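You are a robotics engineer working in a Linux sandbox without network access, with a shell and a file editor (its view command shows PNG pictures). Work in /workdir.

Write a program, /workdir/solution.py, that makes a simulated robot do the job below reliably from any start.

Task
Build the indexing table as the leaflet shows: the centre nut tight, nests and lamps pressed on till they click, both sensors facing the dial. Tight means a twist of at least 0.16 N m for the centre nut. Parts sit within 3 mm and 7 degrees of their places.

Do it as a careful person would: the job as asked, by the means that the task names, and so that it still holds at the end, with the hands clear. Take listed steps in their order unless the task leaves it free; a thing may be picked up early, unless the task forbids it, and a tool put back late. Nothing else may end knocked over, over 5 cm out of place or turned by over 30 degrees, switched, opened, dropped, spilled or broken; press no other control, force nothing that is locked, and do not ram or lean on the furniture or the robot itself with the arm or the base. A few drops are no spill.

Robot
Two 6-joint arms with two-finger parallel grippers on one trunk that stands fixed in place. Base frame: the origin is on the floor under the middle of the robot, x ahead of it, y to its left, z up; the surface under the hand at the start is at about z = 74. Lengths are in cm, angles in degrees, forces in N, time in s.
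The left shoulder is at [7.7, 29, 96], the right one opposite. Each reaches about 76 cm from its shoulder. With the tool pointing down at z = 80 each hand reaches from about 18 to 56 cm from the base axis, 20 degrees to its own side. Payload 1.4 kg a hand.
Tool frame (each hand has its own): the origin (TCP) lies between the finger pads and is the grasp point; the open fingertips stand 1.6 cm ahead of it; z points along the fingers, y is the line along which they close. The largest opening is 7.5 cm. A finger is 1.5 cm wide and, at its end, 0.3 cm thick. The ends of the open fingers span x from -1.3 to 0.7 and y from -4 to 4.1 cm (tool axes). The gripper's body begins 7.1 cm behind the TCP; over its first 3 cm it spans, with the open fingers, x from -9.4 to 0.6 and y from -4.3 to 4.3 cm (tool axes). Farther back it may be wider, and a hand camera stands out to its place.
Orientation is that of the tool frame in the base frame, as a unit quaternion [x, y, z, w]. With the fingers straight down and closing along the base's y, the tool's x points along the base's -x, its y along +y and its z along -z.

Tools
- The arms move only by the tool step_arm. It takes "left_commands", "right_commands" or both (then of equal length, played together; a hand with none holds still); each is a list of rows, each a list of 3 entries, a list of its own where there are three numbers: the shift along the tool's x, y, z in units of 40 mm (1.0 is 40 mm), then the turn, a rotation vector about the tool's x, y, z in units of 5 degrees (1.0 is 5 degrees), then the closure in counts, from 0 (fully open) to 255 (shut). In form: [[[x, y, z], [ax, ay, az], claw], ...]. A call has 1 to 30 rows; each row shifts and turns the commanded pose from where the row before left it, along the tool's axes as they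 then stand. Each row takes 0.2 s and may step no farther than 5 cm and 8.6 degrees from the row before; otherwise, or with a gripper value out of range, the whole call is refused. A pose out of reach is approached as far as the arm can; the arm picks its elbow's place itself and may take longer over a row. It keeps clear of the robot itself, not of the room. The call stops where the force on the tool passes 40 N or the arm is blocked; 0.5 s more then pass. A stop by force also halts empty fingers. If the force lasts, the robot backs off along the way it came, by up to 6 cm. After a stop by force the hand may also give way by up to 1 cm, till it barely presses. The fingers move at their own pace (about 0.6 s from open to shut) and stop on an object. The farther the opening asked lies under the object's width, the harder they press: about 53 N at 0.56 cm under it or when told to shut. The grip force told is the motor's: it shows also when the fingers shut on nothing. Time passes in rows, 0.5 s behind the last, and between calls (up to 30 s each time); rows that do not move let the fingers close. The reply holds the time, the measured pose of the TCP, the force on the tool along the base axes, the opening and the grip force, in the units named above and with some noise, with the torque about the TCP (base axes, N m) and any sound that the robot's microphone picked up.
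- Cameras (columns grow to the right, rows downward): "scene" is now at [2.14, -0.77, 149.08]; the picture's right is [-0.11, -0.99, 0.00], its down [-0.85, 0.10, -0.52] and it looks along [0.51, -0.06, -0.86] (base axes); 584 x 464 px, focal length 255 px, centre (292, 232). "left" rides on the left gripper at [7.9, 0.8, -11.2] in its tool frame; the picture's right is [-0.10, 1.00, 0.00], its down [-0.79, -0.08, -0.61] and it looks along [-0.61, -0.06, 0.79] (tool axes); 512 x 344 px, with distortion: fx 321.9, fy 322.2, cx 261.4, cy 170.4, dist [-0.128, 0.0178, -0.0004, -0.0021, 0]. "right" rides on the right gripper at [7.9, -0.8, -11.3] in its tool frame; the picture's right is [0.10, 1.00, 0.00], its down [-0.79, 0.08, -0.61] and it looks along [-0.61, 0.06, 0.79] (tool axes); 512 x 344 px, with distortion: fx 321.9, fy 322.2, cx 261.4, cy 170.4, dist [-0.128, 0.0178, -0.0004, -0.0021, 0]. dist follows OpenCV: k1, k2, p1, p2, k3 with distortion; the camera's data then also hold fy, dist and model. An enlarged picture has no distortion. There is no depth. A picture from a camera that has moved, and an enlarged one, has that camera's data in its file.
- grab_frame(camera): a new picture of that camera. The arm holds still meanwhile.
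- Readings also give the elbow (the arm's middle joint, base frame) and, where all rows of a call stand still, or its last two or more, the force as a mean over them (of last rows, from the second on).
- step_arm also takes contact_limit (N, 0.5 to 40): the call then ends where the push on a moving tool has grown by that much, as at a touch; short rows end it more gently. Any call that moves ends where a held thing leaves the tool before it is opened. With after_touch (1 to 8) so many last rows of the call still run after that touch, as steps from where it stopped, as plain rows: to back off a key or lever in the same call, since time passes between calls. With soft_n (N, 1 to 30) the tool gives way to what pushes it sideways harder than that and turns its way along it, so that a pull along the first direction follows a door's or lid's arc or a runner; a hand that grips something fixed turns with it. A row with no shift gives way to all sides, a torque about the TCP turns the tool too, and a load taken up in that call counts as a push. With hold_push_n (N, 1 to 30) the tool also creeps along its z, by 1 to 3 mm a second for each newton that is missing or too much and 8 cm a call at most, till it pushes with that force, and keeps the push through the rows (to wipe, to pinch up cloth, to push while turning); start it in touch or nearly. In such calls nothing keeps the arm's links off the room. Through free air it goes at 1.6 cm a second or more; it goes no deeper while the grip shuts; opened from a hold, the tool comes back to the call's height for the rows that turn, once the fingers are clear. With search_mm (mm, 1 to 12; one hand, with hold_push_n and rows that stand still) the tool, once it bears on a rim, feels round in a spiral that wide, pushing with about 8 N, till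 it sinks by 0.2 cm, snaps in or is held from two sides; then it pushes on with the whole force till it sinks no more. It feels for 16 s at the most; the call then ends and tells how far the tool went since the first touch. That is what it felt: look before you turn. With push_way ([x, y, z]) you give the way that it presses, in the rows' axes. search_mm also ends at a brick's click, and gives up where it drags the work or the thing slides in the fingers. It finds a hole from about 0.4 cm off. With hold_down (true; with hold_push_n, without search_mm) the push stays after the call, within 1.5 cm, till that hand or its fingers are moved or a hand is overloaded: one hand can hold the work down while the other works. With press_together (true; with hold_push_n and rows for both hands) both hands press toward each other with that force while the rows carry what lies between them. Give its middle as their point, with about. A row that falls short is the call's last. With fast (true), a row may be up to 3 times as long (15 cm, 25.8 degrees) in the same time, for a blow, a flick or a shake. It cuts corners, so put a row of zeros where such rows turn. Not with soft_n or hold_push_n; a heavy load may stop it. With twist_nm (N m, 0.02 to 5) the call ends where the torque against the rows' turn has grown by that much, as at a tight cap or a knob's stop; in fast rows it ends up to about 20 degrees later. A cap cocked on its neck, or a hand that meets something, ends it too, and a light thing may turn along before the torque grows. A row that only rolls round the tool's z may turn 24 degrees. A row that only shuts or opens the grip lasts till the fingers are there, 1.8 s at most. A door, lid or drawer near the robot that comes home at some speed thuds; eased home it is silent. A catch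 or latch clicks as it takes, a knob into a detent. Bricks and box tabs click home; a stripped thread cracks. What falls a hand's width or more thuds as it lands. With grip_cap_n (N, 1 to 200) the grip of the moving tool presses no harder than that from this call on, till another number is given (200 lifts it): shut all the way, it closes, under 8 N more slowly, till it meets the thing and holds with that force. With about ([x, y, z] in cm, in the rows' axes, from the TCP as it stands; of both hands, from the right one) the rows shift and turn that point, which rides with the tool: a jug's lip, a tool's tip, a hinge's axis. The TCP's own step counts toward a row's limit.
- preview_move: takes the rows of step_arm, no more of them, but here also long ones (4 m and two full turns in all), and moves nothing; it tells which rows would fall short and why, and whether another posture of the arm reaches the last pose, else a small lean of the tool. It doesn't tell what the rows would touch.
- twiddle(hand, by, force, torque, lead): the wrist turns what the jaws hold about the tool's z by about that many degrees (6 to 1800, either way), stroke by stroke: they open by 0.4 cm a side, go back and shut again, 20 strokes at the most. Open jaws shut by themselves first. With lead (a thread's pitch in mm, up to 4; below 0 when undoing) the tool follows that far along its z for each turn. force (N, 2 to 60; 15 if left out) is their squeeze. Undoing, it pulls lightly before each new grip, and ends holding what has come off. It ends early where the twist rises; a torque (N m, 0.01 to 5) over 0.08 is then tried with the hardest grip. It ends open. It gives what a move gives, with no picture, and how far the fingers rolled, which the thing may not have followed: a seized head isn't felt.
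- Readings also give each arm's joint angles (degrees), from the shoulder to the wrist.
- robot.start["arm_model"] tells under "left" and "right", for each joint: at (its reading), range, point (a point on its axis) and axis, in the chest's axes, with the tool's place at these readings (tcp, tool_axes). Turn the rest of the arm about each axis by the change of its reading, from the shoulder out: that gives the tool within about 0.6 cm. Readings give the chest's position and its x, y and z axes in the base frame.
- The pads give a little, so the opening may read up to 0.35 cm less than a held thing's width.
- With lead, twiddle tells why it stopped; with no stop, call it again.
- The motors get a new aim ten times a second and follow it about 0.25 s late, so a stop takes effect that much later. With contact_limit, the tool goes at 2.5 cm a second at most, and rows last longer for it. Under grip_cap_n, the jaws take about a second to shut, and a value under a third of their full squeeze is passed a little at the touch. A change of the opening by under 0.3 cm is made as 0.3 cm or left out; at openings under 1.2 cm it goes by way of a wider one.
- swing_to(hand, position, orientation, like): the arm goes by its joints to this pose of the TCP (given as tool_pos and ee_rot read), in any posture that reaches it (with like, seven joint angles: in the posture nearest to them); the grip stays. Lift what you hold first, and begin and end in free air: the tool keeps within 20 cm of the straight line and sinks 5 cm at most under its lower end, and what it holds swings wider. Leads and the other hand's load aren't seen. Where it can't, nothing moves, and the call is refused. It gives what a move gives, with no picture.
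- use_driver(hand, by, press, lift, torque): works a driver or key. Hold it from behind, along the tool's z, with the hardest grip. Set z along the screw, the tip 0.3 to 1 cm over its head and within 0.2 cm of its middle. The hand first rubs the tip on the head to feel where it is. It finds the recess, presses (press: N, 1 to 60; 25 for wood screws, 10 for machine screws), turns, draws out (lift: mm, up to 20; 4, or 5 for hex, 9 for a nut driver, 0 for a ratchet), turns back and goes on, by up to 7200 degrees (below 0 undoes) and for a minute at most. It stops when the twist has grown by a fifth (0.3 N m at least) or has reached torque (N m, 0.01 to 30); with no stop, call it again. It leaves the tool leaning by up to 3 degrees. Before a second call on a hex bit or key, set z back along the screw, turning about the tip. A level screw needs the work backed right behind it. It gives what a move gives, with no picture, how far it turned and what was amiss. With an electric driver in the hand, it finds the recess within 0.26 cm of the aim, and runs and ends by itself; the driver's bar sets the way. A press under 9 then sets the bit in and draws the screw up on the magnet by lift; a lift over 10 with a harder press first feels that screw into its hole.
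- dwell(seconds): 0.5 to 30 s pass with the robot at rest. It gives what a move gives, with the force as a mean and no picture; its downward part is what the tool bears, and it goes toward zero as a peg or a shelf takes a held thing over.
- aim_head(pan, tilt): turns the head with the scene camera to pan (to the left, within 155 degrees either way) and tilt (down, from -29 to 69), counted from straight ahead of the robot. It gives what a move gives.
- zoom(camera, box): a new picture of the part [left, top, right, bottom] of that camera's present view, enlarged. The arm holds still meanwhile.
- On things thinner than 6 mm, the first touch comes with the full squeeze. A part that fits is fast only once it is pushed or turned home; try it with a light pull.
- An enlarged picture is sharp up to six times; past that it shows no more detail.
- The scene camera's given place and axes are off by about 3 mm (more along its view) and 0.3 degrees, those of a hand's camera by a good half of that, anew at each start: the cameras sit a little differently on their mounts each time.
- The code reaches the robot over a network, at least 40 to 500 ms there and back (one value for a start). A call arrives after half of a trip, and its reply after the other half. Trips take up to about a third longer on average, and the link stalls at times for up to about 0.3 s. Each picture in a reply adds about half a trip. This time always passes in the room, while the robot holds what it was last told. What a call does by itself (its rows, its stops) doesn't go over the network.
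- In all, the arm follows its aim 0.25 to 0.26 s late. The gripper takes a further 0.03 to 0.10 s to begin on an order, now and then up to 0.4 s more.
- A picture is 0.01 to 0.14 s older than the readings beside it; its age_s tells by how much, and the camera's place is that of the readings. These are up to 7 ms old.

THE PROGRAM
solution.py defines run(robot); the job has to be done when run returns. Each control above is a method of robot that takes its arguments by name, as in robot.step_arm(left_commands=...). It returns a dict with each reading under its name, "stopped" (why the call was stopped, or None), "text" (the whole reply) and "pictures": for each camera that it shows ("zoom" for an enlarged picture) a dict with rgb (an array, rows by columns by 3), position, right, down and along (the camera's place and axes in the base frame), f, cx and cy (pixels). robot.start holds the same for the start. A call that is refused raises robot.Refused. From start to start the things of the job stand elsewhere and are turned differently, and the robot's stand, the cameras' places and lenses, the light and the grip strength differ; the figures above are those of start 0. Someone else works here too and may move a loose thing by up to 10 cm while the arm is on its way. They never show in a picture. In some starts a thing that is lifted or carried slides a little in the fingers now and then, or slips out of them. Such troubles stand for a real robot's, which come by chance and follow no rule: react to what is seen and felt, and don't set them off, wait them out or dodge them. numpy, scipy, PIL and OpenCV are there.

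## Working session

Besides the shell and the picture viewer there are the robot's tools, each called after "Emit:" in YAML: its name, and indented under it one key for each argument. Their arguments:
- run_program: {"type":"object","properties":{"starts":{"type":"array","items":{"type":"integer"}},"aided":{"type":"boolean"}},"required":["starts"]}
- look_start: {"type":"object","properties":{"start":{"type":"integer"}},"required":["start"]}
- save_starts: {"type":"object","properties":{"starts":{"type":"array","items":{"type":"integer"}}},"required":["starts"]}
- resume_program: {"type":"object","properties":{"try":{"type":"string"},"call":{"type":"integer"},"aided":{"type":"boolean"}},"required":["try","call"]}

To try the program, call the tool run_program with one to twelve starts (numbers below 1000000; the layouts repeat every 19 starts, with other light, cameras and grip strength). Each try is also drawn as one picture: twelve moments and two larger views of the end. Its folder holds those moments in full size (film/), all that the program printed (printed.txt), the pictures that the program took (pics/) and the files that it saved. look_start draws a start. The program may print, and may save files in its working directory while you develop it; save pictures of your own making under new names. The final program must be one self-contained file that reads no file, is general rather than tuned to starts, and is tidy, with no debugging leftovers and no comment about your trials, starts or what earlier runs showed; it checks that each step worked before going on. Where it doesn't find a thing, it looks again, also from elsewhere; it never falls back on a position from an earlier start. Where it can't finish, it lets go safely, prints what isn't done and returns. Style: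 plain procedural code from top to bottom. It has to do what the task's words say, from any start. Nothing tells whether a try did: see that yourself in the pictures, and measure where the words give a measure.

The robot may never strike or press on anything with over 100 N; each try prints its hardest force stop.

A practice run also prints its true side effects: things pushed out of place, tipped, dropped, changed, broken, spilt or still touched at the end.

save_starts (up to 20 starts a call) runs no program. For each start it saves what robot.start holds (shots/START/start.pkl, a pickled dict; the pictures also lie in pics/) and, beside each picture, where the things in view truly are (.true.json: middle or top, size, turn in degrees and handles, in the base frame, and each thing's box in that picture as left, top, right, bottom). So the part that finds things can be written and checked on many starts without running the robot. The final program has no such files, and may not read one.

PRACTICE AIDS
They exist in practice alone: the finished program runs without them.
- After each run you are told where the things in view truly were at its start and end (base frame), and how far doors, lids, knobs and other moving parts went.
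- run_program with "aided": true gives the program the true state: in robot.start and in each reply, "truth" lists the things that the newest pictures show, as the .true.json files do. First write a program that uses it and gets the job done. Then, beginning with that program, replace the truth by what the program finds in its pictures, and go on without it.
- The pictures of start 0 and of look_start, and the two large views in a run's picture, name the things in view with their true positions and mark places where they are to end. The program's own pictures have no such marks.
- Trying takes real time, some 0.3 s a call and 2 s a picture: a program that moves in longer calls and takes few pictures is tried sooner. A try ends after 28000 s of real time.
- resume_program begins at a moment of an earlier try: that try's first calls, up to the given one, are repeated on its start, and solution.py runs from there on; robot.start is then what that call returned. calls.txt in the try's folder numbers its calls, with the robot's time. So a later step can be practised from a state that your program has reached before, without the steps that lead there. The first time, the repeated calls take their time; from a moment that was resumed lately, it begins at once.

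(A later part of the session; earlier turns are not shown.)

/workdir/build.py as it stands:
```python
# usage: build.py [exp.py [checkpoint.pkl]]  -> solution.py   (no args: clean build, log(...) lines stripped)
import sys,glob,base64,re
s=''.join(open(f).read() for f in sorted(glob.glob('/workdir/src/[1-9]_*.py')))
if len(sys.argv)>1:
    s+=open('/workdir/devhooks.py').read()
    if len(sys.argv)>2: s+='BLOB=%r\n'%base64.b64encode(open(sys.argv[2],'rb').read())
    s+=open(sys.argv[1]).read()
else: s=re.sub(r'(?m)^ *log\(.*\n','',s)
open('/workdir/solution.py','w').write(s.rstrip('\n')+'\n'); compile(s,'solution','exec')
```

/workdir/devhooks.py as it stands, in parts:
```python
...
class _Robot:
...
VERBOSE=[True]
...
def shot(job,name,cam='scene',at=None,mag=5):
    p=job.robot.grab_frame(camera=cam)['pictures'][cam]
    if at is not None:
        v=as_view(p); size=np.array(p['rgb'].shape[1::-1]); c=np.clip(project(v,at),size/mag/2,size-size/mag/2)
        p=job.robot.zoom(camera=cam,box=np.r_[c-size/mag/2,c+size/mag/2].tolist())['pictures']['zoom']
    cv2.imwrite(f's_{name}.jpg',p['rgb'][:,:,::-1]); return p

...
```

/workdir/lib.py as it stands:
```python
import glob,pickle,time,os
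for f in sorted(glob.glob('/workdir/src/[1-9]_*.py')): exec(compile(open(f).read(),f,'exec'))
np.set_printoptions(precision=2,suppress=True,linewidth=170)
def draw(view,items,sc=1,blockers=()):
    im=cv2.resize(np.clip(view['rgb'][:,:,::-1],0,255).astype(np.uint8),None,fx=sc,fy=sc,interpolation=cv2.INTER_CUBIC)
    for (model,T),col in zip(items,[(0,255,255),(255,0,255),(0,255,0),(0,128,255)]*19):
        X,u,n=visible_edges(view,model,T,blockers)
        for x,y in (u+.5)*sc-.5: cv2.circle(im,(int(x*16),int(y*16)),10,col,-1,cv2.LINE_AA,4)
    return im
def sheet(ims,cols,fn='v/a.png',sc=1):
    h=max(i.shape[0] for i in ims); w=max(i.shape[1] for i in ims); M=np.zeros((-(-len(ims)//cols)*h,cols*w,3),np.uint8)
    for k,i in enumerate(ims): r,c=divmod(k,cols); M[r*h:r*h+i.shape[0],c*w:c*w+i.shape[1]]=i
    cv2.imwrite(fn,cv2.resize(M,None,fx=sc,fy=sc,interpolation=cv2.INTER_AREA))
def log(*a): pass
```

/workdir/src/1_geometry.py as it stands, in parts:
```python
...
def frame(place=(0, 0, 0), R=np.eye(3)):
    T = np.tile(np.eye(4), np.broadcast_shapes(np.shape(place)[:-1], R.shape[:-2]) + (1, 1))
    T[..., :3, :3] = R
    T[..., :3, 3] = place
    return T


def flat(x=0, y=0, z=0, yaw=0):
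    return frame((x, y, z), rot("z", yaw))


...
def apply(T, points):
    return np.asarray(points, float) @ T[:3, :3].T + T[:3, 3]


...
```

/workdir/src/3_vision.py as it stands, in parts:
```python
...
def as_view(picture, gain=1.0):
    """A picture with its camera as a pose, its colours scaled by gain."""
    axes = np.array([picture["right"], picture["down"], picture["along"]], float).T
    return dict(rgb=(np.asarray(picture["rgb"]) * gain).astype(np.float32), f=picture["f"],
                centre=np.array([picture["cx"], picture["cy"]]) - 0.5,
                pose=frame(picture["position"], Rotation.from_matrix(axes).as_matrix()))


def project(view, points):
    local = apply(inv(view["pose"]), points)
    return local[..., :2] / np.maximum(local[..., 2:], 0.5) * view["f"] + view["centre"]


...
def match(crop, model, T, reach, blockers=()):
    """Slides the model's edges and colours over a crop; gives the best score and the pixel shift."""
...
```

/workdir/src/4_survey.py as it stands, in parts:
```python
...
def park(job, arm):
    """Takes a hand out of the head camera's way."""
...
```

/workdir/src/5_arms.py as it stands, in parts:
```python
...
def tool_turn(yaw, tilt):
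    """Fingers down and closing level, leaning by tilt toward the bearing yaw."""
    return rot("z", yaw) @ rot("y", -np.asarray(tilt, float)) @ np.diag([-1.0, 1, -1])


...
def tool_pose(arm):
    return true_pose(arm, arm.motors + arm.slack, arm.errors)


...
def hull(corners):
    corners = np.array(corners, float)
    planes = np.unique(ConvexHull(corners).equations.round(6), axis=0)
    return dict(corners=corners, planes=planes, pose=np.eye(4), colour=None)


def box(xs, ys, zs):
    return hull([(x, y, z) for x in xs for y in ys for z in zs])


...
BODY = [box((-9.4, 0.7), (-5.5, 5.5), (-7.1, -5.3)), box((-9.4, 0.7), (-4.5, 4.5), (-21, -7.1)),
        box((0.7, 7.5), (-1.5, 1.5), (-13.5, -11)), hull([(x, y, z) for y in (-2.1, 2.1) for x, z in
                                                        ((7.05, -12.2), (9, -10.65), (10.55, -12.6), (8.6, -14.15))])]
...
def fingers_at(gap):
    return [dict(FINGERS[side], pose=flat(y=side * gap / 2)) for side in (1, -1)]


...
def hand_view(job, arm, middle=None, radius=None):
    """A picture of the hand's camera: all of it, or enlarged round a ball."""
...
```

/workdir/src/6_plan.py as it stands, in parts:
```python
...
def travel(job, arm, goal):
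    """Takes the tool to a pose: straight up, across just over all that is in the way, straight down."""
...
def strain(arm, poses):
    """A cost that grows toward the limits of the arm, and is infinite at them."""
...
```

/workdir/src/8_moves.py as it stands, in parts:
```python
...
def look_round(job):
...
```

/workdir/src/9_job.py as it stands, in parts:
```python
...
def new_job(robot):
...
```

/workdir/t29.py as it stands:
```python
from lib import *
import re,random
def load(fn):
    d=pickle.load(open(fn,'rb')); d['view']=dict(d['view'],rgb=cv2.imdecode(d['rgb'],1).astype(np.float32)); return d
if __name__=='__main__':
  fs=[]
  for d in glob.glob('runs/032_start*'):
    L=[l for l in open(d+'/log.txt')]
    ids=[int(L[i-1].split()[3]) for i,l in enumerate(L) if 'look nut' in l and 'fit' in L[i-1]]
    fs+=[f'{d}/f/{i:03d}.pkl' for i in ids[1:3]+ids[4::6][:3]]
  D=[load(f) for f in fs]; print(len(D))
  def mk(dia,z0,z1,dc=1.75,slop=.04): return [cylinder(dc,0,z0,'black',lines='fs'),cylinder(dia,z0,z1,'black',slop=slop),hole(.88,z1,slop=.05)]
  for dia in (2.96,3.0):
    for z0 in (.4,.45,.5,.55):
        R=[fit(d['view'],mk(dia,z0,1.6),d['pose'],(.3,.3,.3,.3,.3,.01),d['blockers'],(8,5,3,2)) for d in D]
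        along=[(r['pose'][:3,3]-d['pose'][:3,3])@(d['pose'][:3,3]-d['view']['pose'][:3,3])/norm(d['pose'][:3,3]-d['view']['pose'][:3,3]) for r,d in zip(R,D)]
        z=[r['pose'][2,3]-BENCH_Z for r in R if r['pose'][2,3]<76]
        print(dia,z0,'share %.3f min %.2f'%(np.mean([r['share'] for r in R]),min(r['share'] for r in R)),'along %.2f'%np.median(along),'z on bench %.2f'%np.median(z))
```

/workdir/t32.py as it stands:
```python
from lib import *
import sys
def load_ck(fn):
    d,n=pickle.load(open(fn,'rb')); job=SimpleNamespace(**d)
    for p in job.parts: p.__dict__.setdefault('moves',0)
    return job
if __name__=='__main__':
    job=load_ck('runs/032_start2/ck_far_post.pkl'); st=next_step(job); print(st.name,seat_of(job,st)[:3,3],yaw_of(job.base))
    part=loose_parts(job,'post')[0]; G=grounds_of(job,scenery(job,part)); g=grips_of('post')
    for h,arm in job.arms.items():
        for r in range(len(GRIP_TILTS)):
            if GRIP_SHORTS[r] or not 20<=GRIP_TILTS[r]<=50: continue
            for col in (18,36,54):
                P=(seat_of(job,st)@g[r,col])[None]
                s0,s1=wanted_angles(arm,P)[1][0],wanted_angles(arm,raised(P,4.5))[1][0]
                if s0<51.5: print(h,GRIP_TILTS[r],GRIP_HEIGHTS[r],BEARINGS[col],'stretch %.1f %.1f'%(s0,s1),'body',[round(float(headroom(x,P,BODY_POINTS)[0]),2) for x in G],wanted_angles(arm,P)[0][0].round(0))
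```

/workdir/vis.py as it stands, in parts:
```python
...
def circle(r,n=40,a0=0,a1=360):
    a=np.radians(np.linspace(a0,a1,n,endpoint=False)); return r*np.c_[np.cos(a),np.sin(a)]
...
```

View /workdir/v/a.png

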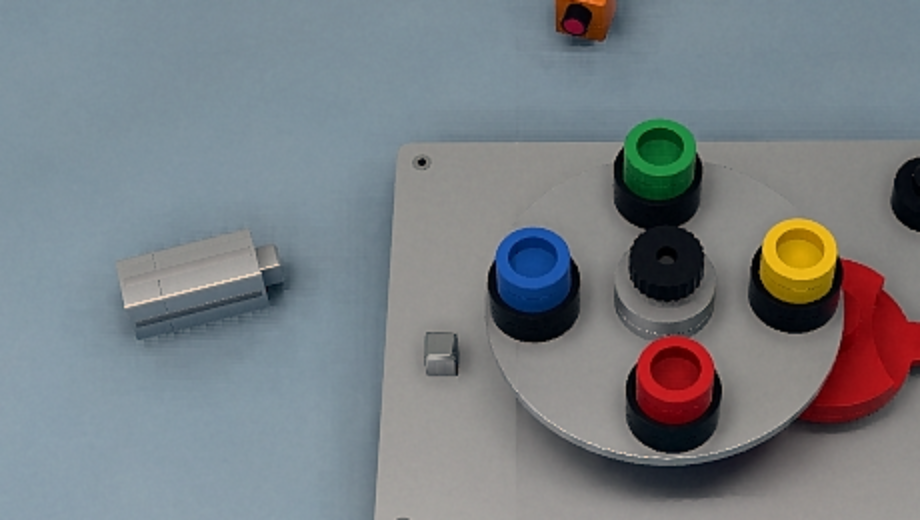

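```bash
cd /workdir && python3 - <<'E'
import cv2,re,numpy as np,glob
from lib import sheet
ims=[]
for s,calls in ((16,(574,576,590)),(35,(52,54,66))):
    C=[l.split() for l in open(f'runs/033_start{s}/calls.txt')]
    pics=sorted(f for f in glob.glob(f'runs/033_start{s}/pics/*.png') if not f.split('/')[-1].startswith('000'))
    idx=[int(c[0]) for c in C if c[-1] in('zoom','grab_frame')]
    for c in calls:
        ims.append(cv2.imread(pics[idx.index(c)])); print(pics[idx.index(c)],len(pics),len(idx))
sheet(ims,3)
E
```

```text
runs/033_start16/pics/625_zoom.png 187 187
runs/033_start16/pics/627_zoom.png 187 187
runs/033_start16/pics/641_zoom.png 187 187
runs/033_start35/pics/065_zoom.png 197 197
runs/033_start35/pics/067_zoom.png 197 197
runs/033_start35/pics/081_zoom.png 197 197
```

View /workdir/v/a.png

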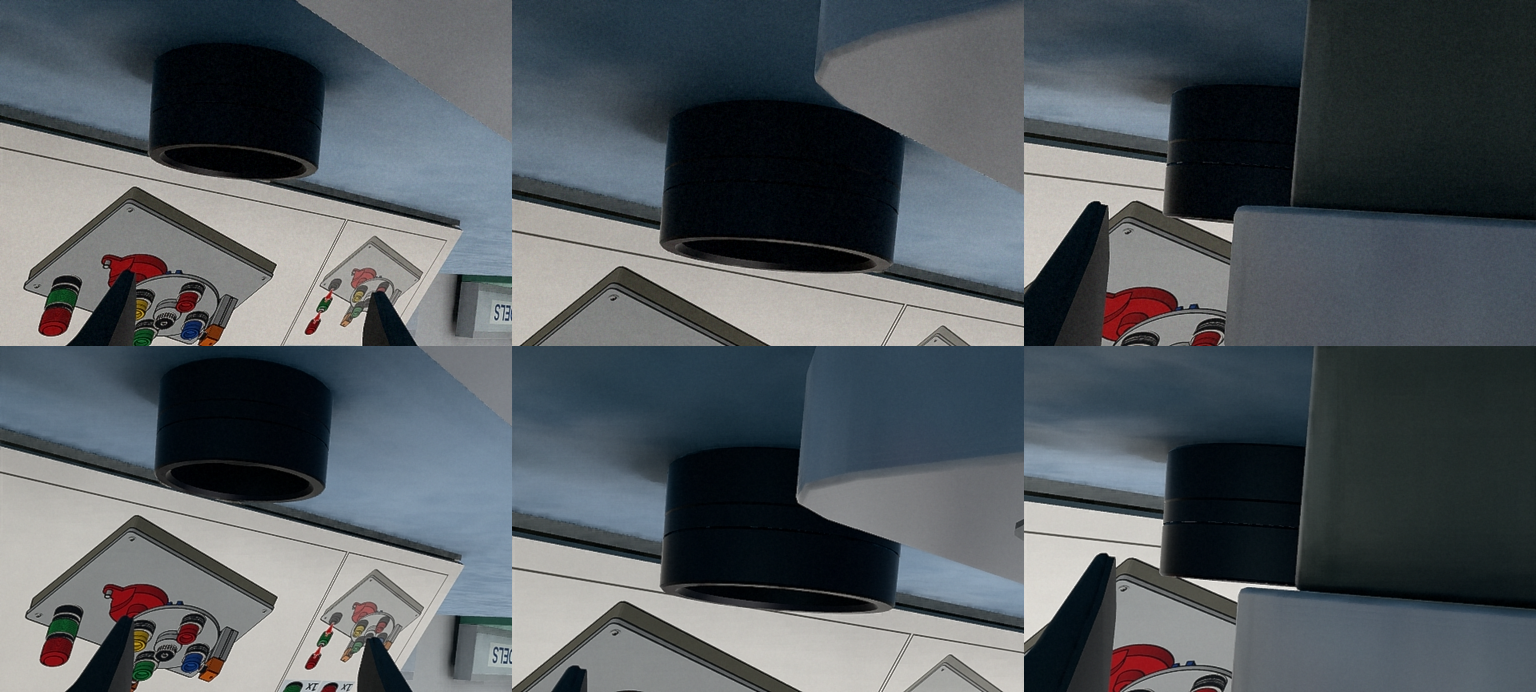

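```bash
cd /workdir && cat > t34.py <<'E'
from lib import *
from t29 import load
from t32 import load_ck
import re
L=[l for l in open('runs/033_start35/log.txt') if re.match(r'\[66 .* fit ',l)]
d=load('runs/033_start35/f/%03d.pkl'%int(L[-1].split()[3])); v=d['view']
im=draw(dict(v,rgb=255*(v['rgb']/255)**.5),[(d['model'],d['pose'])],2,d['blockers'])
for s in d['blockers'][:2]:
    C=apply(s['pose'],s['corners']); u=(project(v,C)+.5)*2-.5
    for x,y in u: cv2.circle(im,(int(x),int(y)),3,(0,0,255),-1)
    print(C[:4]-d['pose'][:3,3])
print(v['pose'][:3,3]-d['pose'][:3,3],d['pose'][:3,3])
cv2.imwrite('v/a.png',im)
E
python3 t34.py
```

```text
[[-1.74  2.26  2.41]
 [-1.96  2.47  2.41]
 [-2.21  1.8   1.35]
 [-2.42  2.01  1.35]]
[[ 2.09 -1.54  2.4 ]
 [ 2.3  -1.75  2.39]
 [ 1.62 -2.01  1.33]
 [ 1.83 -2.22  1.33]]
[-10.24 -11.27   2.11] [69.42 -0.59 73.64]
```

View /workdir/v/a.png

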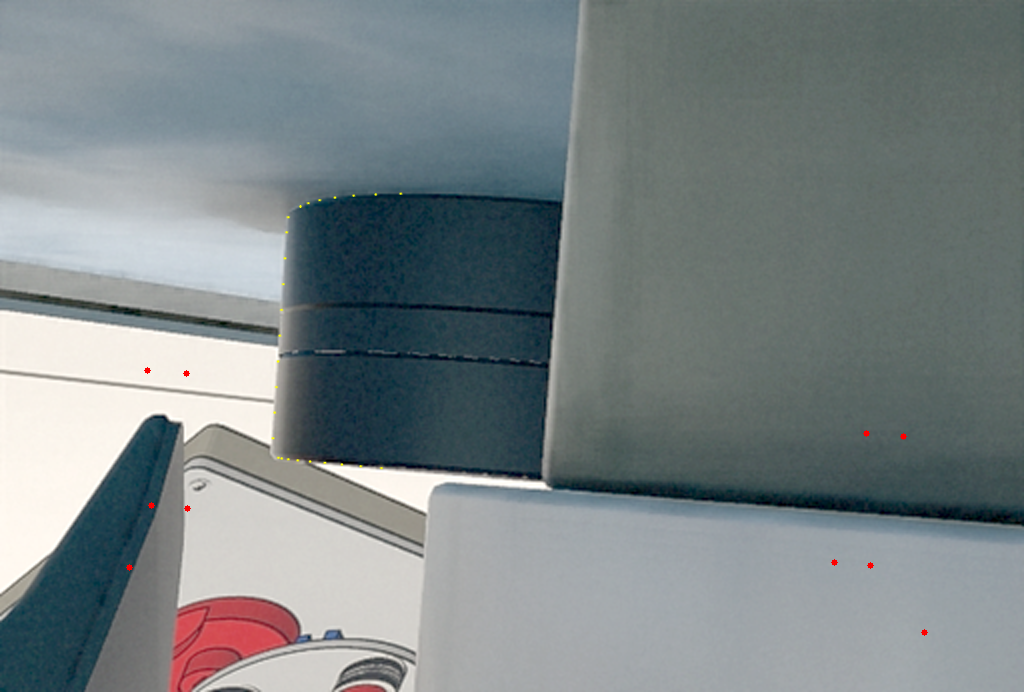

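```bash
cd /workdir; grep -E "CARRY (sensor|dial)|TROUBLE|REPLAN|grip miss|look sensor| gap [0-9.]+$|SURVEY \[\(|step_arm|hold |HOME" runs/033_start39/log.txt | awk '/CARRY sensor/{p=1} p' | cut -c1-165 | sed 's/array//' | head -48
```

```text
[936 1841] CARRY sensor -> (([38., 54.]), 0) left tilt 15.0 short 0.0 cost 2.805 from [58.51 30.28 74.  ] lean 0
[939 1857]   look sensor 1.043 0.793 [-0.04  0.12 -0.26 -0.13  0.08  0.56]
[941 1859]   look sensor 1.032 0.824 [ 0.02 -0.02 -0.36 -0.19  0.12 -0.23]
[946 1864]   look sensor 1.017 0.752 [-0.01 -0.02 -0.39 -0.17  0.2  -0.2 ]
[946 1864]   grip miss [-0.06  0.01 -0.04]
[947 1866]   gap 2.51
[949 1872]   hold [-0.01 -0.03 -0.01  0.   -0.04  0.  ] 0.705 loose [-0.2  -0.04  0.15 -0.02  2.67  0.  ] 0.726 
[954 1882] CARRY sensor -> far sensor left tilt 20.0 short 0.0 cost 1.078 from [37.8  53.77 74.  ] lean 0
[957 1896]   look sensor 1.027 0.789 [-0.15  0.04 -0.09 -0.    0.   -0.  ]
[959 1898]   look sensor 1.033 0.82 [-0.05 -0.01 -0.12 -0.04  0.03 -0.12]
[964 1904]   look sensor 1.031 0.867 [-0.05 -0.05 -0.12 -0.1   0.03 -0.11]
[964 1904]   grip miss [-0.06 -0.02  0.03]
[965 1906]   gap 2.51
[968 1915]   hold [-0.   -0.04  0.    0.   -0.1   0.01] 0.805 loose [ 0.06  0.04  0.04  0.01 -0.08  0.  ] 0.836 
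[972 1925]   HOME far sensor 0 [ 0.   -0.03 -0.09  0.07  0.12 -0.04]
[977 1929] CARRY sensor -> (([31.,  0.]), 0) left tilt -10.0 short 0.0 cost 4.253 from [54.93 55.27 74.  ] lean 0
[980 1941]   look sensor 1.042 0.889 [ 0.3  -0.69 -0.11  0.02 -0.07  0.99]
[982 1943]   look sensor 1.05 0.889 [ 0.19 -0.47  0.38 -0.17 -0.17 -6.95]
[997 1961]   look sensor 1.025 0.899 [  0.58  -0.01  -0.4   -0.11  -0.17 -12.6 ]
[997 1961]   grip miss [1.03 0.14 1.87]
[1005 1970]   look sensor 0.971 0.918 [  0.73   0.2   -0.53  -0.04  -0.15 -13.16]
[1005 1970]   grip miss [ 1.1  -0.06  1.91]
[1013 1981]   look sensor 0.754 0.633 [  0.95   0.55  -0.4   -0.05  -0.1  -17.3 ]
[1013 1981]   grip miss [ 1.09 -0.03  1.74]
[1013 1981] TROUBLE left sensor the jaws don't get round it
[1028 1990] SURVEY [('sensor', ([53.96, 55.87, 74.  ]), False)]
[1028 1990] CARRY sensor -> left sensor left tilt 20.0 short 0.0 cost 0.995 from [53.96 55.87 74.  ] lean 0
[1031 2003]   look sensor 0.916 0.63 [-0.1   0.44 -0.17  0.12 -0.06  1.78]
[1033 2005]   look sensor 0.934 0.752 [ 0.05  0.02 -0.35  0.23 -0.2  -0.21]
[1040 2014]   look sensor 0.926 0.686 [-0.06 -0.39 -0.32  0.14 -0.25  1.85]
[1040 2014]   grip miss [ 0.14  0.4  -0.05]
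[1043 2017]   look sensor 0.933 0.791 [ 0.1  -0.6  -0.25  0.22 -0.36  2.04]
[1043 2017]   grip miss [-0.22  0.15 -0.12]
[1044 2020]   gap 3.4
[1044 2020] TROUBLE left sensor the jaws missed it
[1059 2026] SURVEY [('sensor', ([53.96, 55.  , 74.  ]), False)]
[1059 2026] CARRY sensor -> left sensor left tilt 30.0 short 0.0 cost 2.533 from [53.96 55.   74.  ] lean 0
[1062 2043]   look sensor 0.855 0.675 [-0.34 -0.    0.37  0.07  0.06  0.56]
[1064 2046]   look sensor 0.833 0.765 [-0.26 -0.04  0.17  0.09  0.07 -0.09]
[1072 2055]   look sensor 0.854 0.69 [-0.22 -0.04  0.04  0.1   0.07 -0.48]
[1072 2055]   grip miss [-0.09 -0.09  0.02]
[1073 2058]   gap 2.71
[1076 2068]   hold [ 0.02  0.03  0.03  0.02  0.01 -0.01] 0.683 loose [-0.21  0.03  0.29  0.03 15.85  0.  ] 0.87 SLID
[1085 2093]   hold [ 0.01 -0.   -0.    0.01  0.04 -0.  ] 0.761 loose [-0.01 -0.   -0.    0.02  0.22 -0.  ] 0.761 
[1094 2118]   hold [ 0.    0.01 -0.02  0.01  0.03 -0.  ] 0.815 loose [-0.02  0.01 -0.02  0.02  0.23 -0.  ] 0.772 
[1103 2142]   hold [ 0.01 -0.   -0.01 -0.01  0.09 -0.  ] 0.815 loose [ 0.06 -0.01 -0.02  0.   -0.1  -0.  ] 0.826 
[1112 2166]   hold [ 0.01 -0.   -0.01 -0.01  0.01 -0.  ] 0.826 loose [ 0.05 -0.01 -0.02 -0.02 -0.16 -0.  ] 0.804 
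[1117 2180] TROUBLE left sensor it doesn't go on
```

```bash
cd /workdir && awk '/CARRY dial/{p=1} /CARRY nut/{p=0} p' runs/033_start39/log.txt | grep -E "CARRY|TROUBLE|hold|carrier|hover|sink|HOME|step_arm" | cut -c1-120 | awk 'NR<=26 || /CARRY|TROUBLE|HOME|carrier|hold/' | head -60; grep -E "SEATED (star|crank)" runs/033_start39/log.txt
```

```text
[184 360] CARRY dial -> dial left tilt 0.0 short 0.0 cost 0.0 from [46.41 36.87 74.02] lean 0
[199 387]   hold [-0.   -0.04  0.   -0.06 -0.09  0.12] 0.952 loose [ 0.03 -0.03  0.    0.02 -0.13  0.09] 0.942 
[200 387]   carrier star wheel [0. 0. 0. 0. 0. 0.] 0.0 0 yaw -0.019
[201 391]   hover 0 [0.01 0.01 3.81 0.07 0.07 0.14]
[202 394]   sink 2.7 [-0.15  0.17  2.24  0.44  0.29 -0.01]
[203 396]   sink 1.238 [-0.12  0.15  0.85  0.4   0.21  0.04]
[204 399]   sink -0.147 [-0.02  0.01  0.64 -0.06 -0.22  0.04]
[205 403]   hover 1 [ 0.01  0.05  1.5  -0.02  0.    0.02]
[206 405]   sink 0.34 [ 0.17 -0.06  0.98 -0.16 -0.45  0.  ]
[207 409]   hover 2 [ 0.08 -0.    1.84  0.12 -0.23  0.11]
[208 412]   sink 0.676 [ 0.17 -0.03  1.01  0.02 -0.52  0.04]
[210 416]   hold [ 0.01 -0.    0.01 -0.03  0.05 -0.02] 0.924 loose [ 0.01  0.    0.01 -0.09  0.02 -0.05] 0.925 
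[211 416]   carrier star wheel [ 0. -0. -0. -0. -0.  0.] 0.0 0 yaw -0.019
[212 421]   hover 3 [ 0.13 -0.09  1.87  0.05  0.07  1.55]
[213 423]   sink 0.708 [ 0.01 -0.07  0.99 -0.03 -0.13  0.  ]
[214 426]   sink -0.009 [ 0.04 -0.09  0.95 -0.11 -0.33 -0.04]
[215 430]   hover 4 [ 0.07 -0.01  1.86  0.01 -0.38 -1.5 ]
[216 432]   sink 0.648 [ 0.16 -0.19  1.02 -0.24 -0.56 -0.05]
[217 437]   hover 5 [ 0.09 -0.23  1.83 -0.07 -0.17  0.09]
[218 439]   sink 0.715 [-0.01  0.02  0.75  0.17  0.08 -0.19]
[219 442]   sink -0.2 [ 0.    0.01  0.67  0.04 -0.27 -0.11]
[221 446]   hold [-0.    0.   -0.   -0.03 -0.07 -0.02] 0.932 loose [ 0.   -0.   -0.01  0.03 -0.09 -0.04] 0.932 
[222 446]   carrier star wheel [ 0.  0. -0. -0.  0. -0.] 0.0 0 yaw -0.019
[223 451]   hover 6 [-0.09 -0.02  1.38  0.16 -0.25  2.92]
[224 453]   sink 0.371 [ 0.31 -0.17  0.97 -0.26 -0.77 -0.08]
[225 457]   hover 7 [ 0.09 -0.18  1.71  0.27  0.14 -3.18]
[231 473]   hold [ 0.01  0.    0.   -0.03 -0.02  0.01] 0.938 loose [ 0.01  0.    0.   -0.02 -0.04 -0.02] 0.938 
[232 473]   carrier star wheel [-0. -0. -0.  0.  0.  0.] 0.0 0 yaw -0.019
[241 500]   hold [-0.01  0.   -0.01 -0.02  0.02 -0.02] 0.938 loose [-0.01 -0.   -0.01 -0.04  0.   -0.03] 0.931 
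[242 500]   carrier star wheel [ 0.  0.  0.  0. -0. -0.] 0.0 0 yaw -0.019
[247 516] TROUBLE dial it doesn't go on
[252 527]   hold [ 0.02 -0.03 -0.03  0.05  0.02 -0.24] 0.955 loose [ 0.04 -0.   -0.03  0.04  0.1  -0.25] 0.939 
[271 541] CARRY dial -> dial left tilt 10.0 short 0.0 cost 0.098 from [38.58 53.85 74.02] lean 0
[285 575]   hold [-0.04 -0.06  0.01 -0.12  0.11  0.11] 0.89 loose [-0.08  0.    0.02  0.03  0.23  0.1 ] 0.884 
[286 575]   carrier star wheel [-0.  0.  0.  0. -0. -0.] 0.0 0 yaw -0.019
[296 604]   hold [ 0.   -0.   -0.   -0.05  0.03 -0.05] 0.89 loose [-0.   -0.   -0.    0.    0.09 -0.06] 0.884 
[297 604]   carrier star wheel [ 0. -0.  0.  0.  0.  0.] 0.0 0 yaw -0.019
[306 632]   hold [-0.    0.    0.02 -0.02  0.03  0.  ] 0.88 loose [-0.    0.01  0.03  0.04  0.07  0.01] 0.889 
[307 632]   carrier star wheel [-0.  0.  0. -0. -0. -0.] 0.0 0 yaw -0.019
[316 658]   hold [-0.01  0.    0.02 -0.03  0.02 -0.02] 0.877 loose [-0.    0.02  0.03  0.02  0.09 -0.01] 0.875 
[317 658]   carrier star wheel [0. 0. 0. 0. 0. 0.] 0.0 0 yaw -0.019
[325 683]   hold [-0.01  0.    0.02 -0.03  0.03 -0.01] 0.886 loose [0.   0.02 0.03 0.03 0.08 0.01] 0.886 
[326 683]   carrier star wheel [ 0.  0.  0.  0. -0.  0.] 0.0 0 yaw -0.019
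[331 699] TROUBLE dial it doesn't go on
[336 710]   hold [ 0.02  0.01 -0.   -0.04 -0.04  0.05] 0.943 loose [ 0.02 -0.01 -0.   -0.07  0.04  0.04] 0.931 
[355 726] CARRY dial -> dial left tilt -10.0 short 0.0 cost 0.32 from [38.29 53.63 74.02] lean 0
[375 767]   hold [ 0.05 -0.06 -0.01 -0.06 -0.12  0.24] 0.935 loose [ 0.02 -0.08 -0.02 -0.13 -0.1   0.22] 0.938 
[376 767]   carrier star wheel [ 0. -0.  0. -0. -0. -0.] 0.0 0 yaw -0.019
[386 797]   hold [ 0.04  0.    0.07  0.01 -0.07 -0.05] 0.938 loose [ 0.04 -0.02  0.08 -0.01 -0.04 -0.  ] 0.938 
[387 797]   carrier star wheel [-0.  0.  0.  0.  0.  0.] 0.0 0 yaw -0.019
[390 807]   HOME dial 3 [ 0.11  0.03  0.01 -0.19 -0.32  1.65]
[394 810]   carrier star wheel [ 0.01 -0.01  0.03 -0.05  0.02  0.68] 0.925 361 yaw 0.662
[155 306]   SEATED crank [ 0.   -0.   -0.   -0.05  0.11 -0.04] 0.833 257
[184 360]   SEATED star wheel [-0.    0.02 -0.04  0.01  0.07 -0.02] 0.904 365
```

```bash
cd /workdir && cat > pf.py <<'E'
# pf.py run_dir cols scale calls... : last fit overlay of each call -> v/a.png
import cv2,re,sys
from lib import sheet
d=sys.argv[1]; ims=[]; LL=open(d+'/log.txt').readlines()
for c in sys.argv[4:]:
    L=[l for l in LL if re.match(r'\[%s .* fit '%c,l)]
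    if L: ims.append(cv2.imread(d+'/f/%03d.jpg'%int(L[-1].split()[3])))
sheet(ims,int(sys.argv[2]),sc=float(sys.argv[3]))
E
python3 pf.py runs/033_start39 4 0.75 980 982 997 1013 1031 1040 1062 1072 1076 1085 1077 1103
```

```text
(no output)
```

View /workdir/v/a.png

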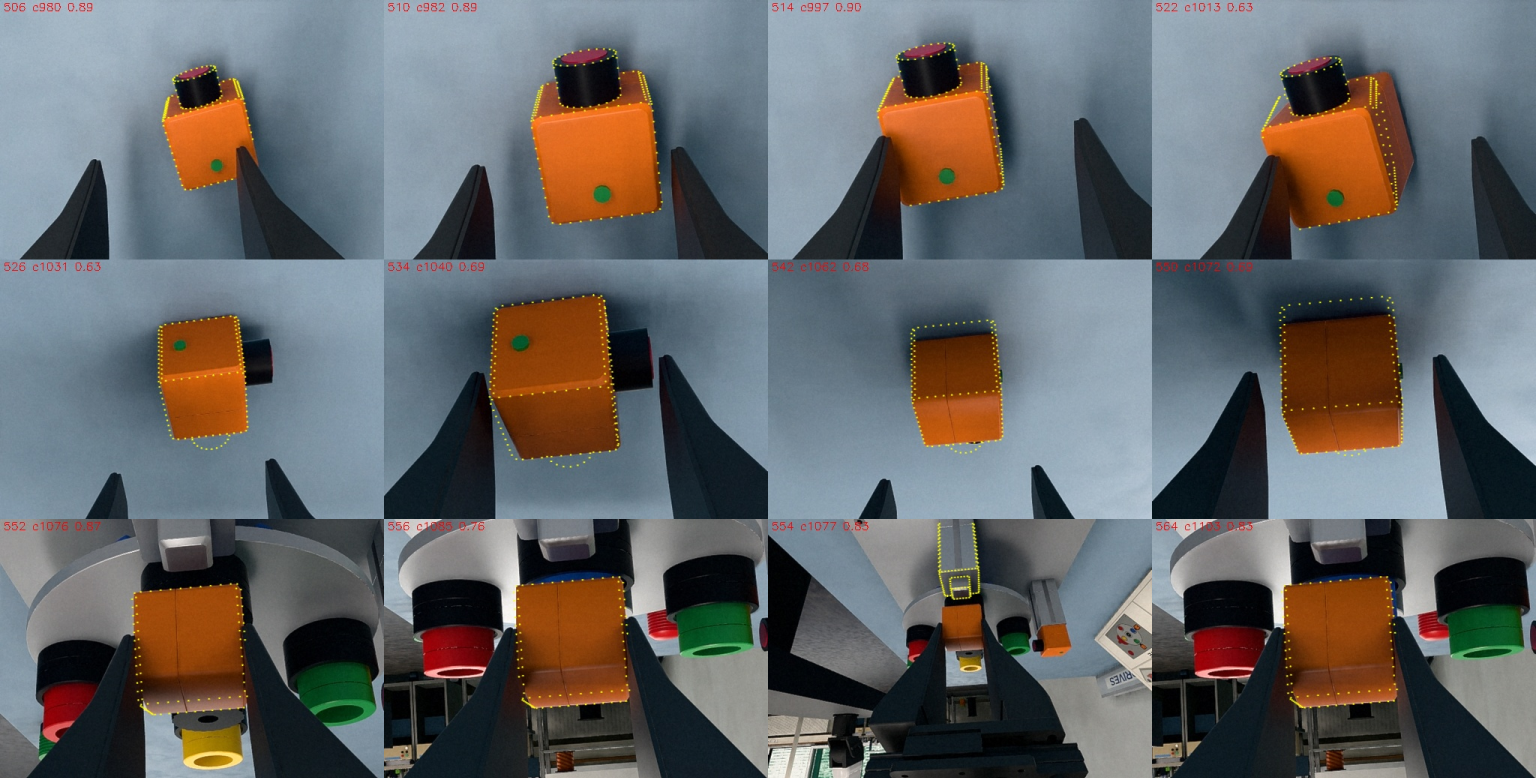

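```bash
cd /workdir; cp -r src src_ctx8; cat > x17.py <<'E'

def run(robot):
    robot=_Robot(robot); VERBOSE[0]=False
    job=new_job(robot); look_round(job); L,R=job.arms['left'],job.arms['right']; out=[]
    def head(name,at,mag):
        p=shot(job,name,at=at,mag=mag); out.append(dict(name=name,view=dict(as_view(p),pose=job.head),tools={h:tool_pose(a) for h,a in job.arms.items()},gaps={h:a.gap for h,a in job.arms.items()}))
    def hand(name,arm,at,r):
        out.append(dict(name=name,view=hand_view(job,arm,at,r),tools={h:tool_pose(a) for h,a in job.arms.items()},gaps={h:a.gap for h,a in job.arms.items()}))
    for arm,other,s in ((R,L,1),(L,R,-1)):
        arm.asked_gap=4.6
        P=frame((36,-8*s,95),tool_turn(0,-30)); travel(job,arm,P); head('front'+arm.hand,apply(P,(5,0,-9)),4)
        P=frame((50,-8*s,92),tool_turn(0,57)); travel(job,arm,P)
        Rl=tool_turn(-90*s,53); cam=np.array([42,14*s,93.]); Q=frame(cam-Rl@other.mount[:3,3],Rl); log(strain(other,[Q]))
        travel(job,other,Q); hand('side'+arm.hand,other,None,None); hand('cam'+arm.hand,other,apply(P,(6,0,-11)),6)
        travel(job,other,flat(8,0,0)@Q); hand('tip'+arm.hand,other,apply(P,(0,0,0)),3.5)
        park(job,other); park(job,arm)
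    for o in out: o['view']['rgb']=np.clip(o['view']['rgb'],0,255).astype('uint8')
    pickle.dump(out,open('geo.pkl','wb'))
E
python3 build.py x17.py
```

```text
(no output)
```

Emit:
run_program:
  starts: [16]

```text
start 16: the program ran to its end; ended at 114 s after 69 calls; force stops 0; side effects: none; picture: runs/034_start16/film.png
truly, at the start (base frame, cm): short bush middle [39.2, -14.2, 74.6], turned 106.0 degrees; tall bush middle [37.7, 12.8, 74.9], turned 161.0 degrees; drive crank middle [59.6, -34.2, 75.4], turned -101.0 degrees; star wheel middle [38.3, 32.4, 75.8], turned 39.0 degrees; dial plate middle [55.3, 36.1, 75.1], turned -94.0 degrees; red workpiece middle [46.3, -21.6, 75.2], turned 128.0 degrees; yellow workpiece middle [40.8, -26.1, 75.2], turned -174.0 degrees; green workpiece middle [50.1, -14.3, 75.2], turned -56.0 degrees; blue workpiece middle [42.5, -48.5, 75.2], turned -170.0 degrees; sensor post middle [40.2, 21.5, 77.6], turned -68.0 degrees; sensor post middle [70.5, 51.4, 77.6], turned -29.0 degrees; light sensor middle [41.9, 43.3, 75.4], turned -10.0 degrees; centre nut middle [55.2, 55.4, 74.8], turned -15.0 degrees; dial nest middle [36.6, -0.8, 74.9], turned -103.0 degrees; dial nest middle [67.8, -17.5, 74.9], turned 52.0 degrees; dial nest middle [70.3, -0.6, 74.9], turned -77.0 degrees
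truly, at the end (base frame, cm): short bush middle [39.2, -14.2, 74.6], turned 106.0 degrees; tall bush middle [37.7, 12.8, 74.9], turned 161.0 degrees; drive crank middle [59.6, -34.2, 75.4], turned -101.0 degrees; star wheel middle [38.3, 32.4, 75.8], turned 39.0 degrees; dial plate middle [55.3, 36.1, 75.1], turned -94.0 degrees; red workpiece middle [46.3, -21.6, 75.2], turned 128.0 degrees; yellow workpiece middle [40.8, -26.1, 75.2], turned -174.0 degrees; green workpiece middle [50.1, -14.3, 75.2], turned -56.0 degrees; blue workpiece middle [42.5, -48.5, 75.2], turned -170.0 degrees; sensor post middle [40.2, 21.5, 77.6], turned -68.0 degrees; light sensor middle [68.8, 38.5, 75.4], turned 98.0 degrees; sensor post middle [70.5, 51.4, 77.6], turned -29.0 degrees; light sensor middle [41.9, 43.3, 75.4], turned -10.0 degrees; centre nut middle [55.2, 55.4, 74.8], turned -15.0 degrees; dial nest middle [36.6, -0.8, 74.9], turned -103.0 degrees; dial nest middle [67.8, -17.5, 74.9], turned 52.0 degrees
```

```bash
cd /workdir && tail -3 runs/034_start16/log.txt | cut -c1-200; cat > t36.py <<'E'
from lib import *
G=pickle.load(open('runs/034_start16/geo.pkl','rb')); ims=[]
def wire(im,v,T,solids,sc,col):
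    for s in solids:
        C=apply(T@s['pose'],s['corners'].reshape(-1,3)); u=((project(v,C)+.5)*sc-.5).astype(np.int32)
        cv2.polylines(im,[cv2.convexHull(u)],True,col,1,cv2.LINE_AA)
for o in G[:4]:
    v=o['view']; h='right' if o['name'].endswith('right') else 'left'; sc=1.5
    im=cv2.resize((255*(v['rgb'][:,:,::-1]/255)**.6).astype('uint8'),None,fx=sc,fy=sc,interpolation=cv2.INTER_CUBIC)
    wire(im,v,o['tools'][h],BODY,sc,(0,255,255)); wire(im,v,o['tools'][h],fingers_at(o['gaps'][h]),sc,(0,0,255)); ims.append(im)
sheet(ims,2)
E
python3 t36.py
```

```text
[46 57] CAL right 5 [-0.85  0.03  0.26 -0.97 -1.2  -1.31  0.03  0.14 -0.1   0.04  0.29  0.09  0.04  0.05 -0.08  0.27 -0.12 -0.12]
[51 71] [0.]
[62 97] [0.]
```

View /workdir/v/a.png

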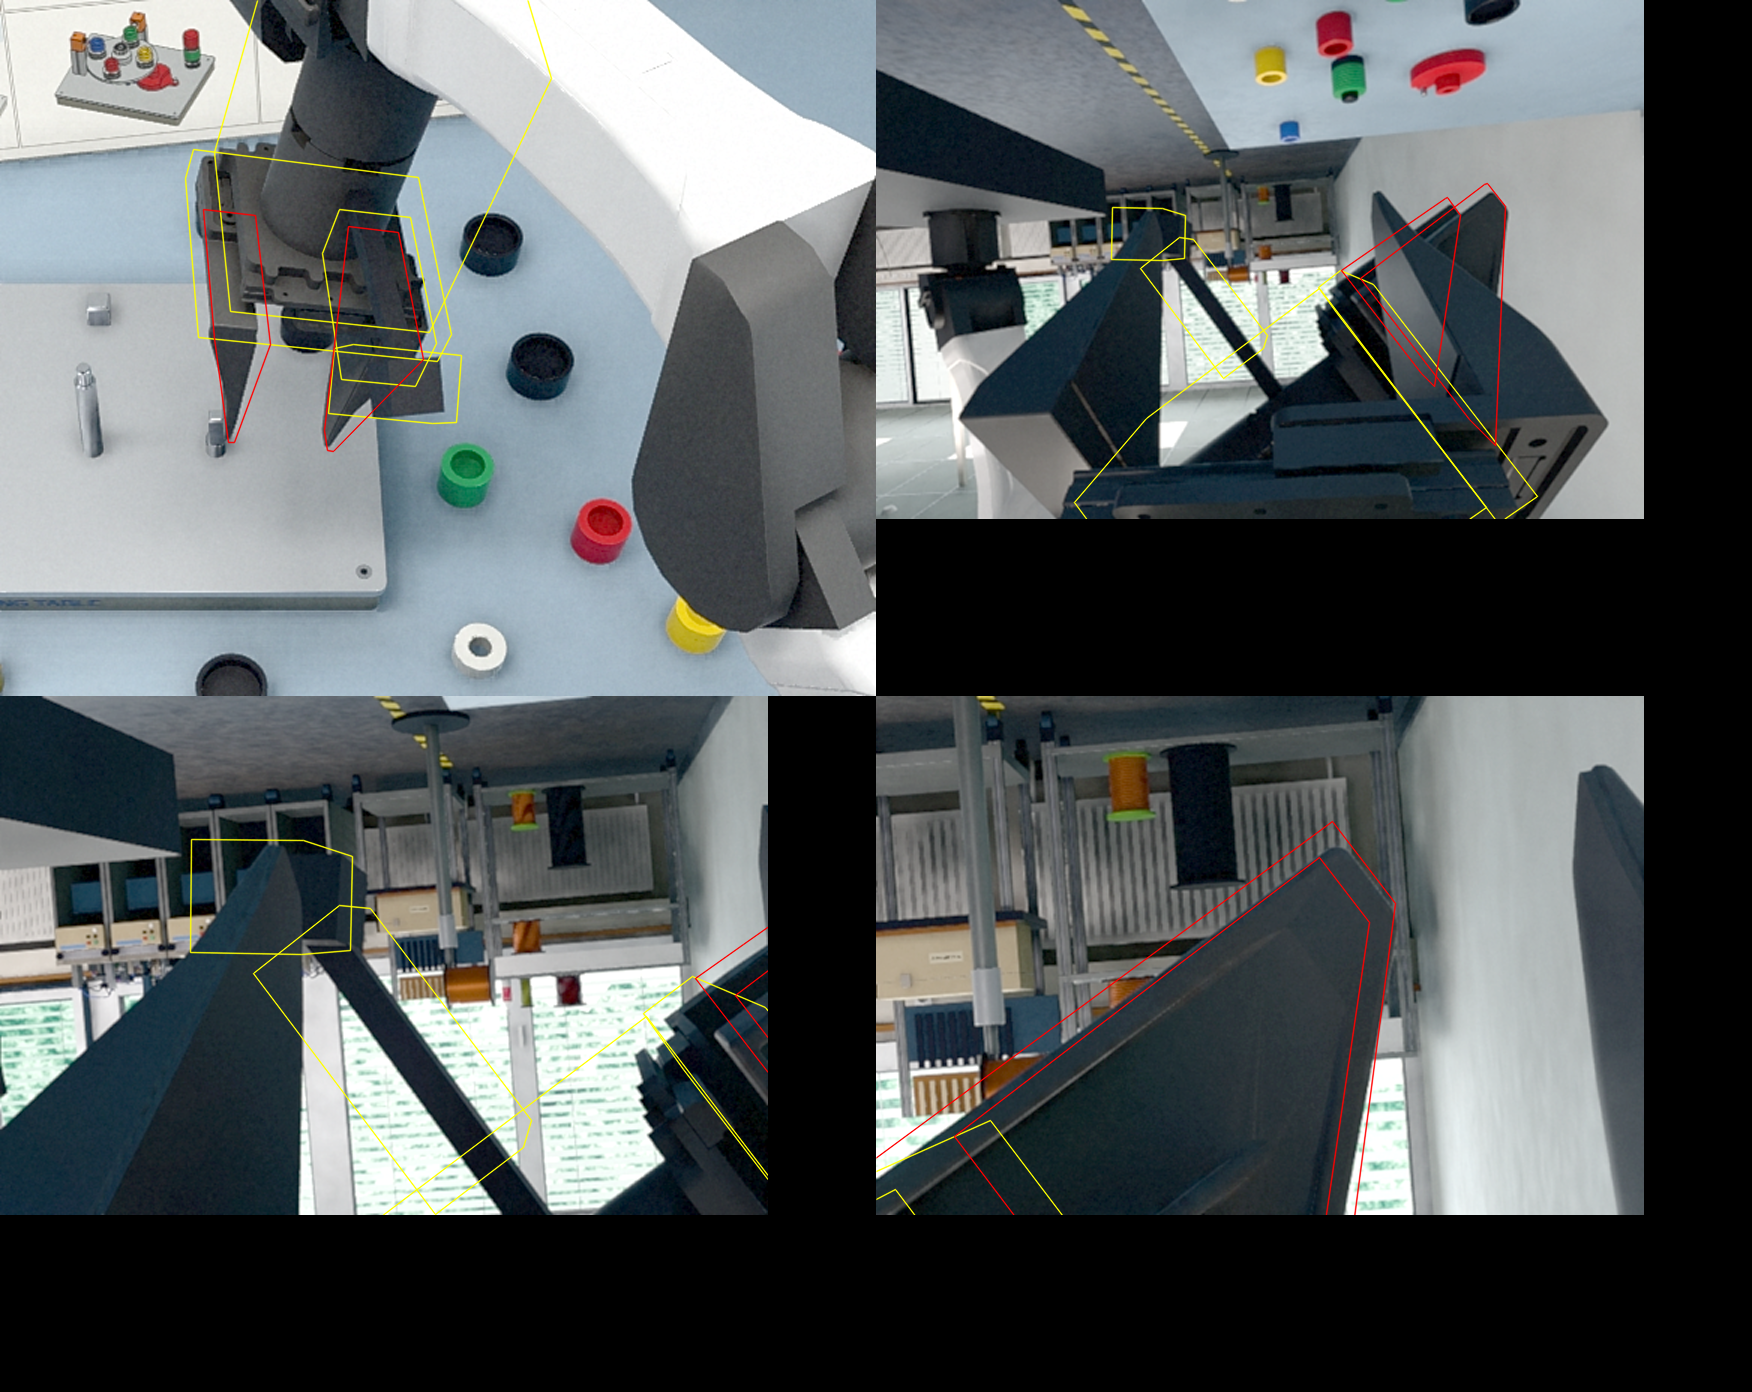

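```bash
cd /workdir && cat > t36.py <<'E'
from lib import *
from t32 import load_ck
G=pickle.load(open('runs/034_start16/geo.pkl','rb')); ims=[]
job=load_ck('runs/033_start16/ck_nest_for_red.pkl')
def wire(im,v,T,solids,sc,col):
    for s in solids:
        C=apply(T@s['pose'],s['corners'].reshape(-1,3)); u=((project(v,C)+.5)*sc-.5).astype(np.int32)
        cv2.polylines(im,[cv2.convexHull(u)],True,col,1,cv2.LINE_AA)
def cam(m):
    cube=dict(box((-1.2,1.2),(-1.2,1.2),(-2.7,-.3)),pose=m); c=apply(m,(0,0,-1.5))
    return [cube,hull([(x,y+dy,c[2]+dz) for x,y in ((-1,0),(c[0],c[1])) for dy in(-.45,.45) for dz in(-.45,.45)])]
for o in [G[i] for i in (0,4,2,6,3,7)]:
    v=o['view']; h='right' if o['name'].endswith('right') else 'left'; sc=2.5
    im=cv2.resize((255*(v['rgb'][:,:,::-1]/255)**.5).astype('uint8'),None,fx=sc,fy=sc,interpolation=cv2.INTER_CUBIC)
    wire(im,v,o['tools'][h],cam(job.arms[h].mount),sc,(0,255,255)); wire(im,v,o['tools'][h],fingers_at(o['gaps'][h]),sc,(0,0,255))
    u=(project(v,apply(o['tools'][h],(0,0,.5) if 'tip' in o['name'] else (6.5,0,-12)))*sc).astype(int); u=np.maximum(u,[300,200])
    ims.append(im[u[1]-200:u[1]+200,u[0]-300:u[0]+300])
sheet(ims,2)
E
python3 t36.py
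```

```text
(no output)
```

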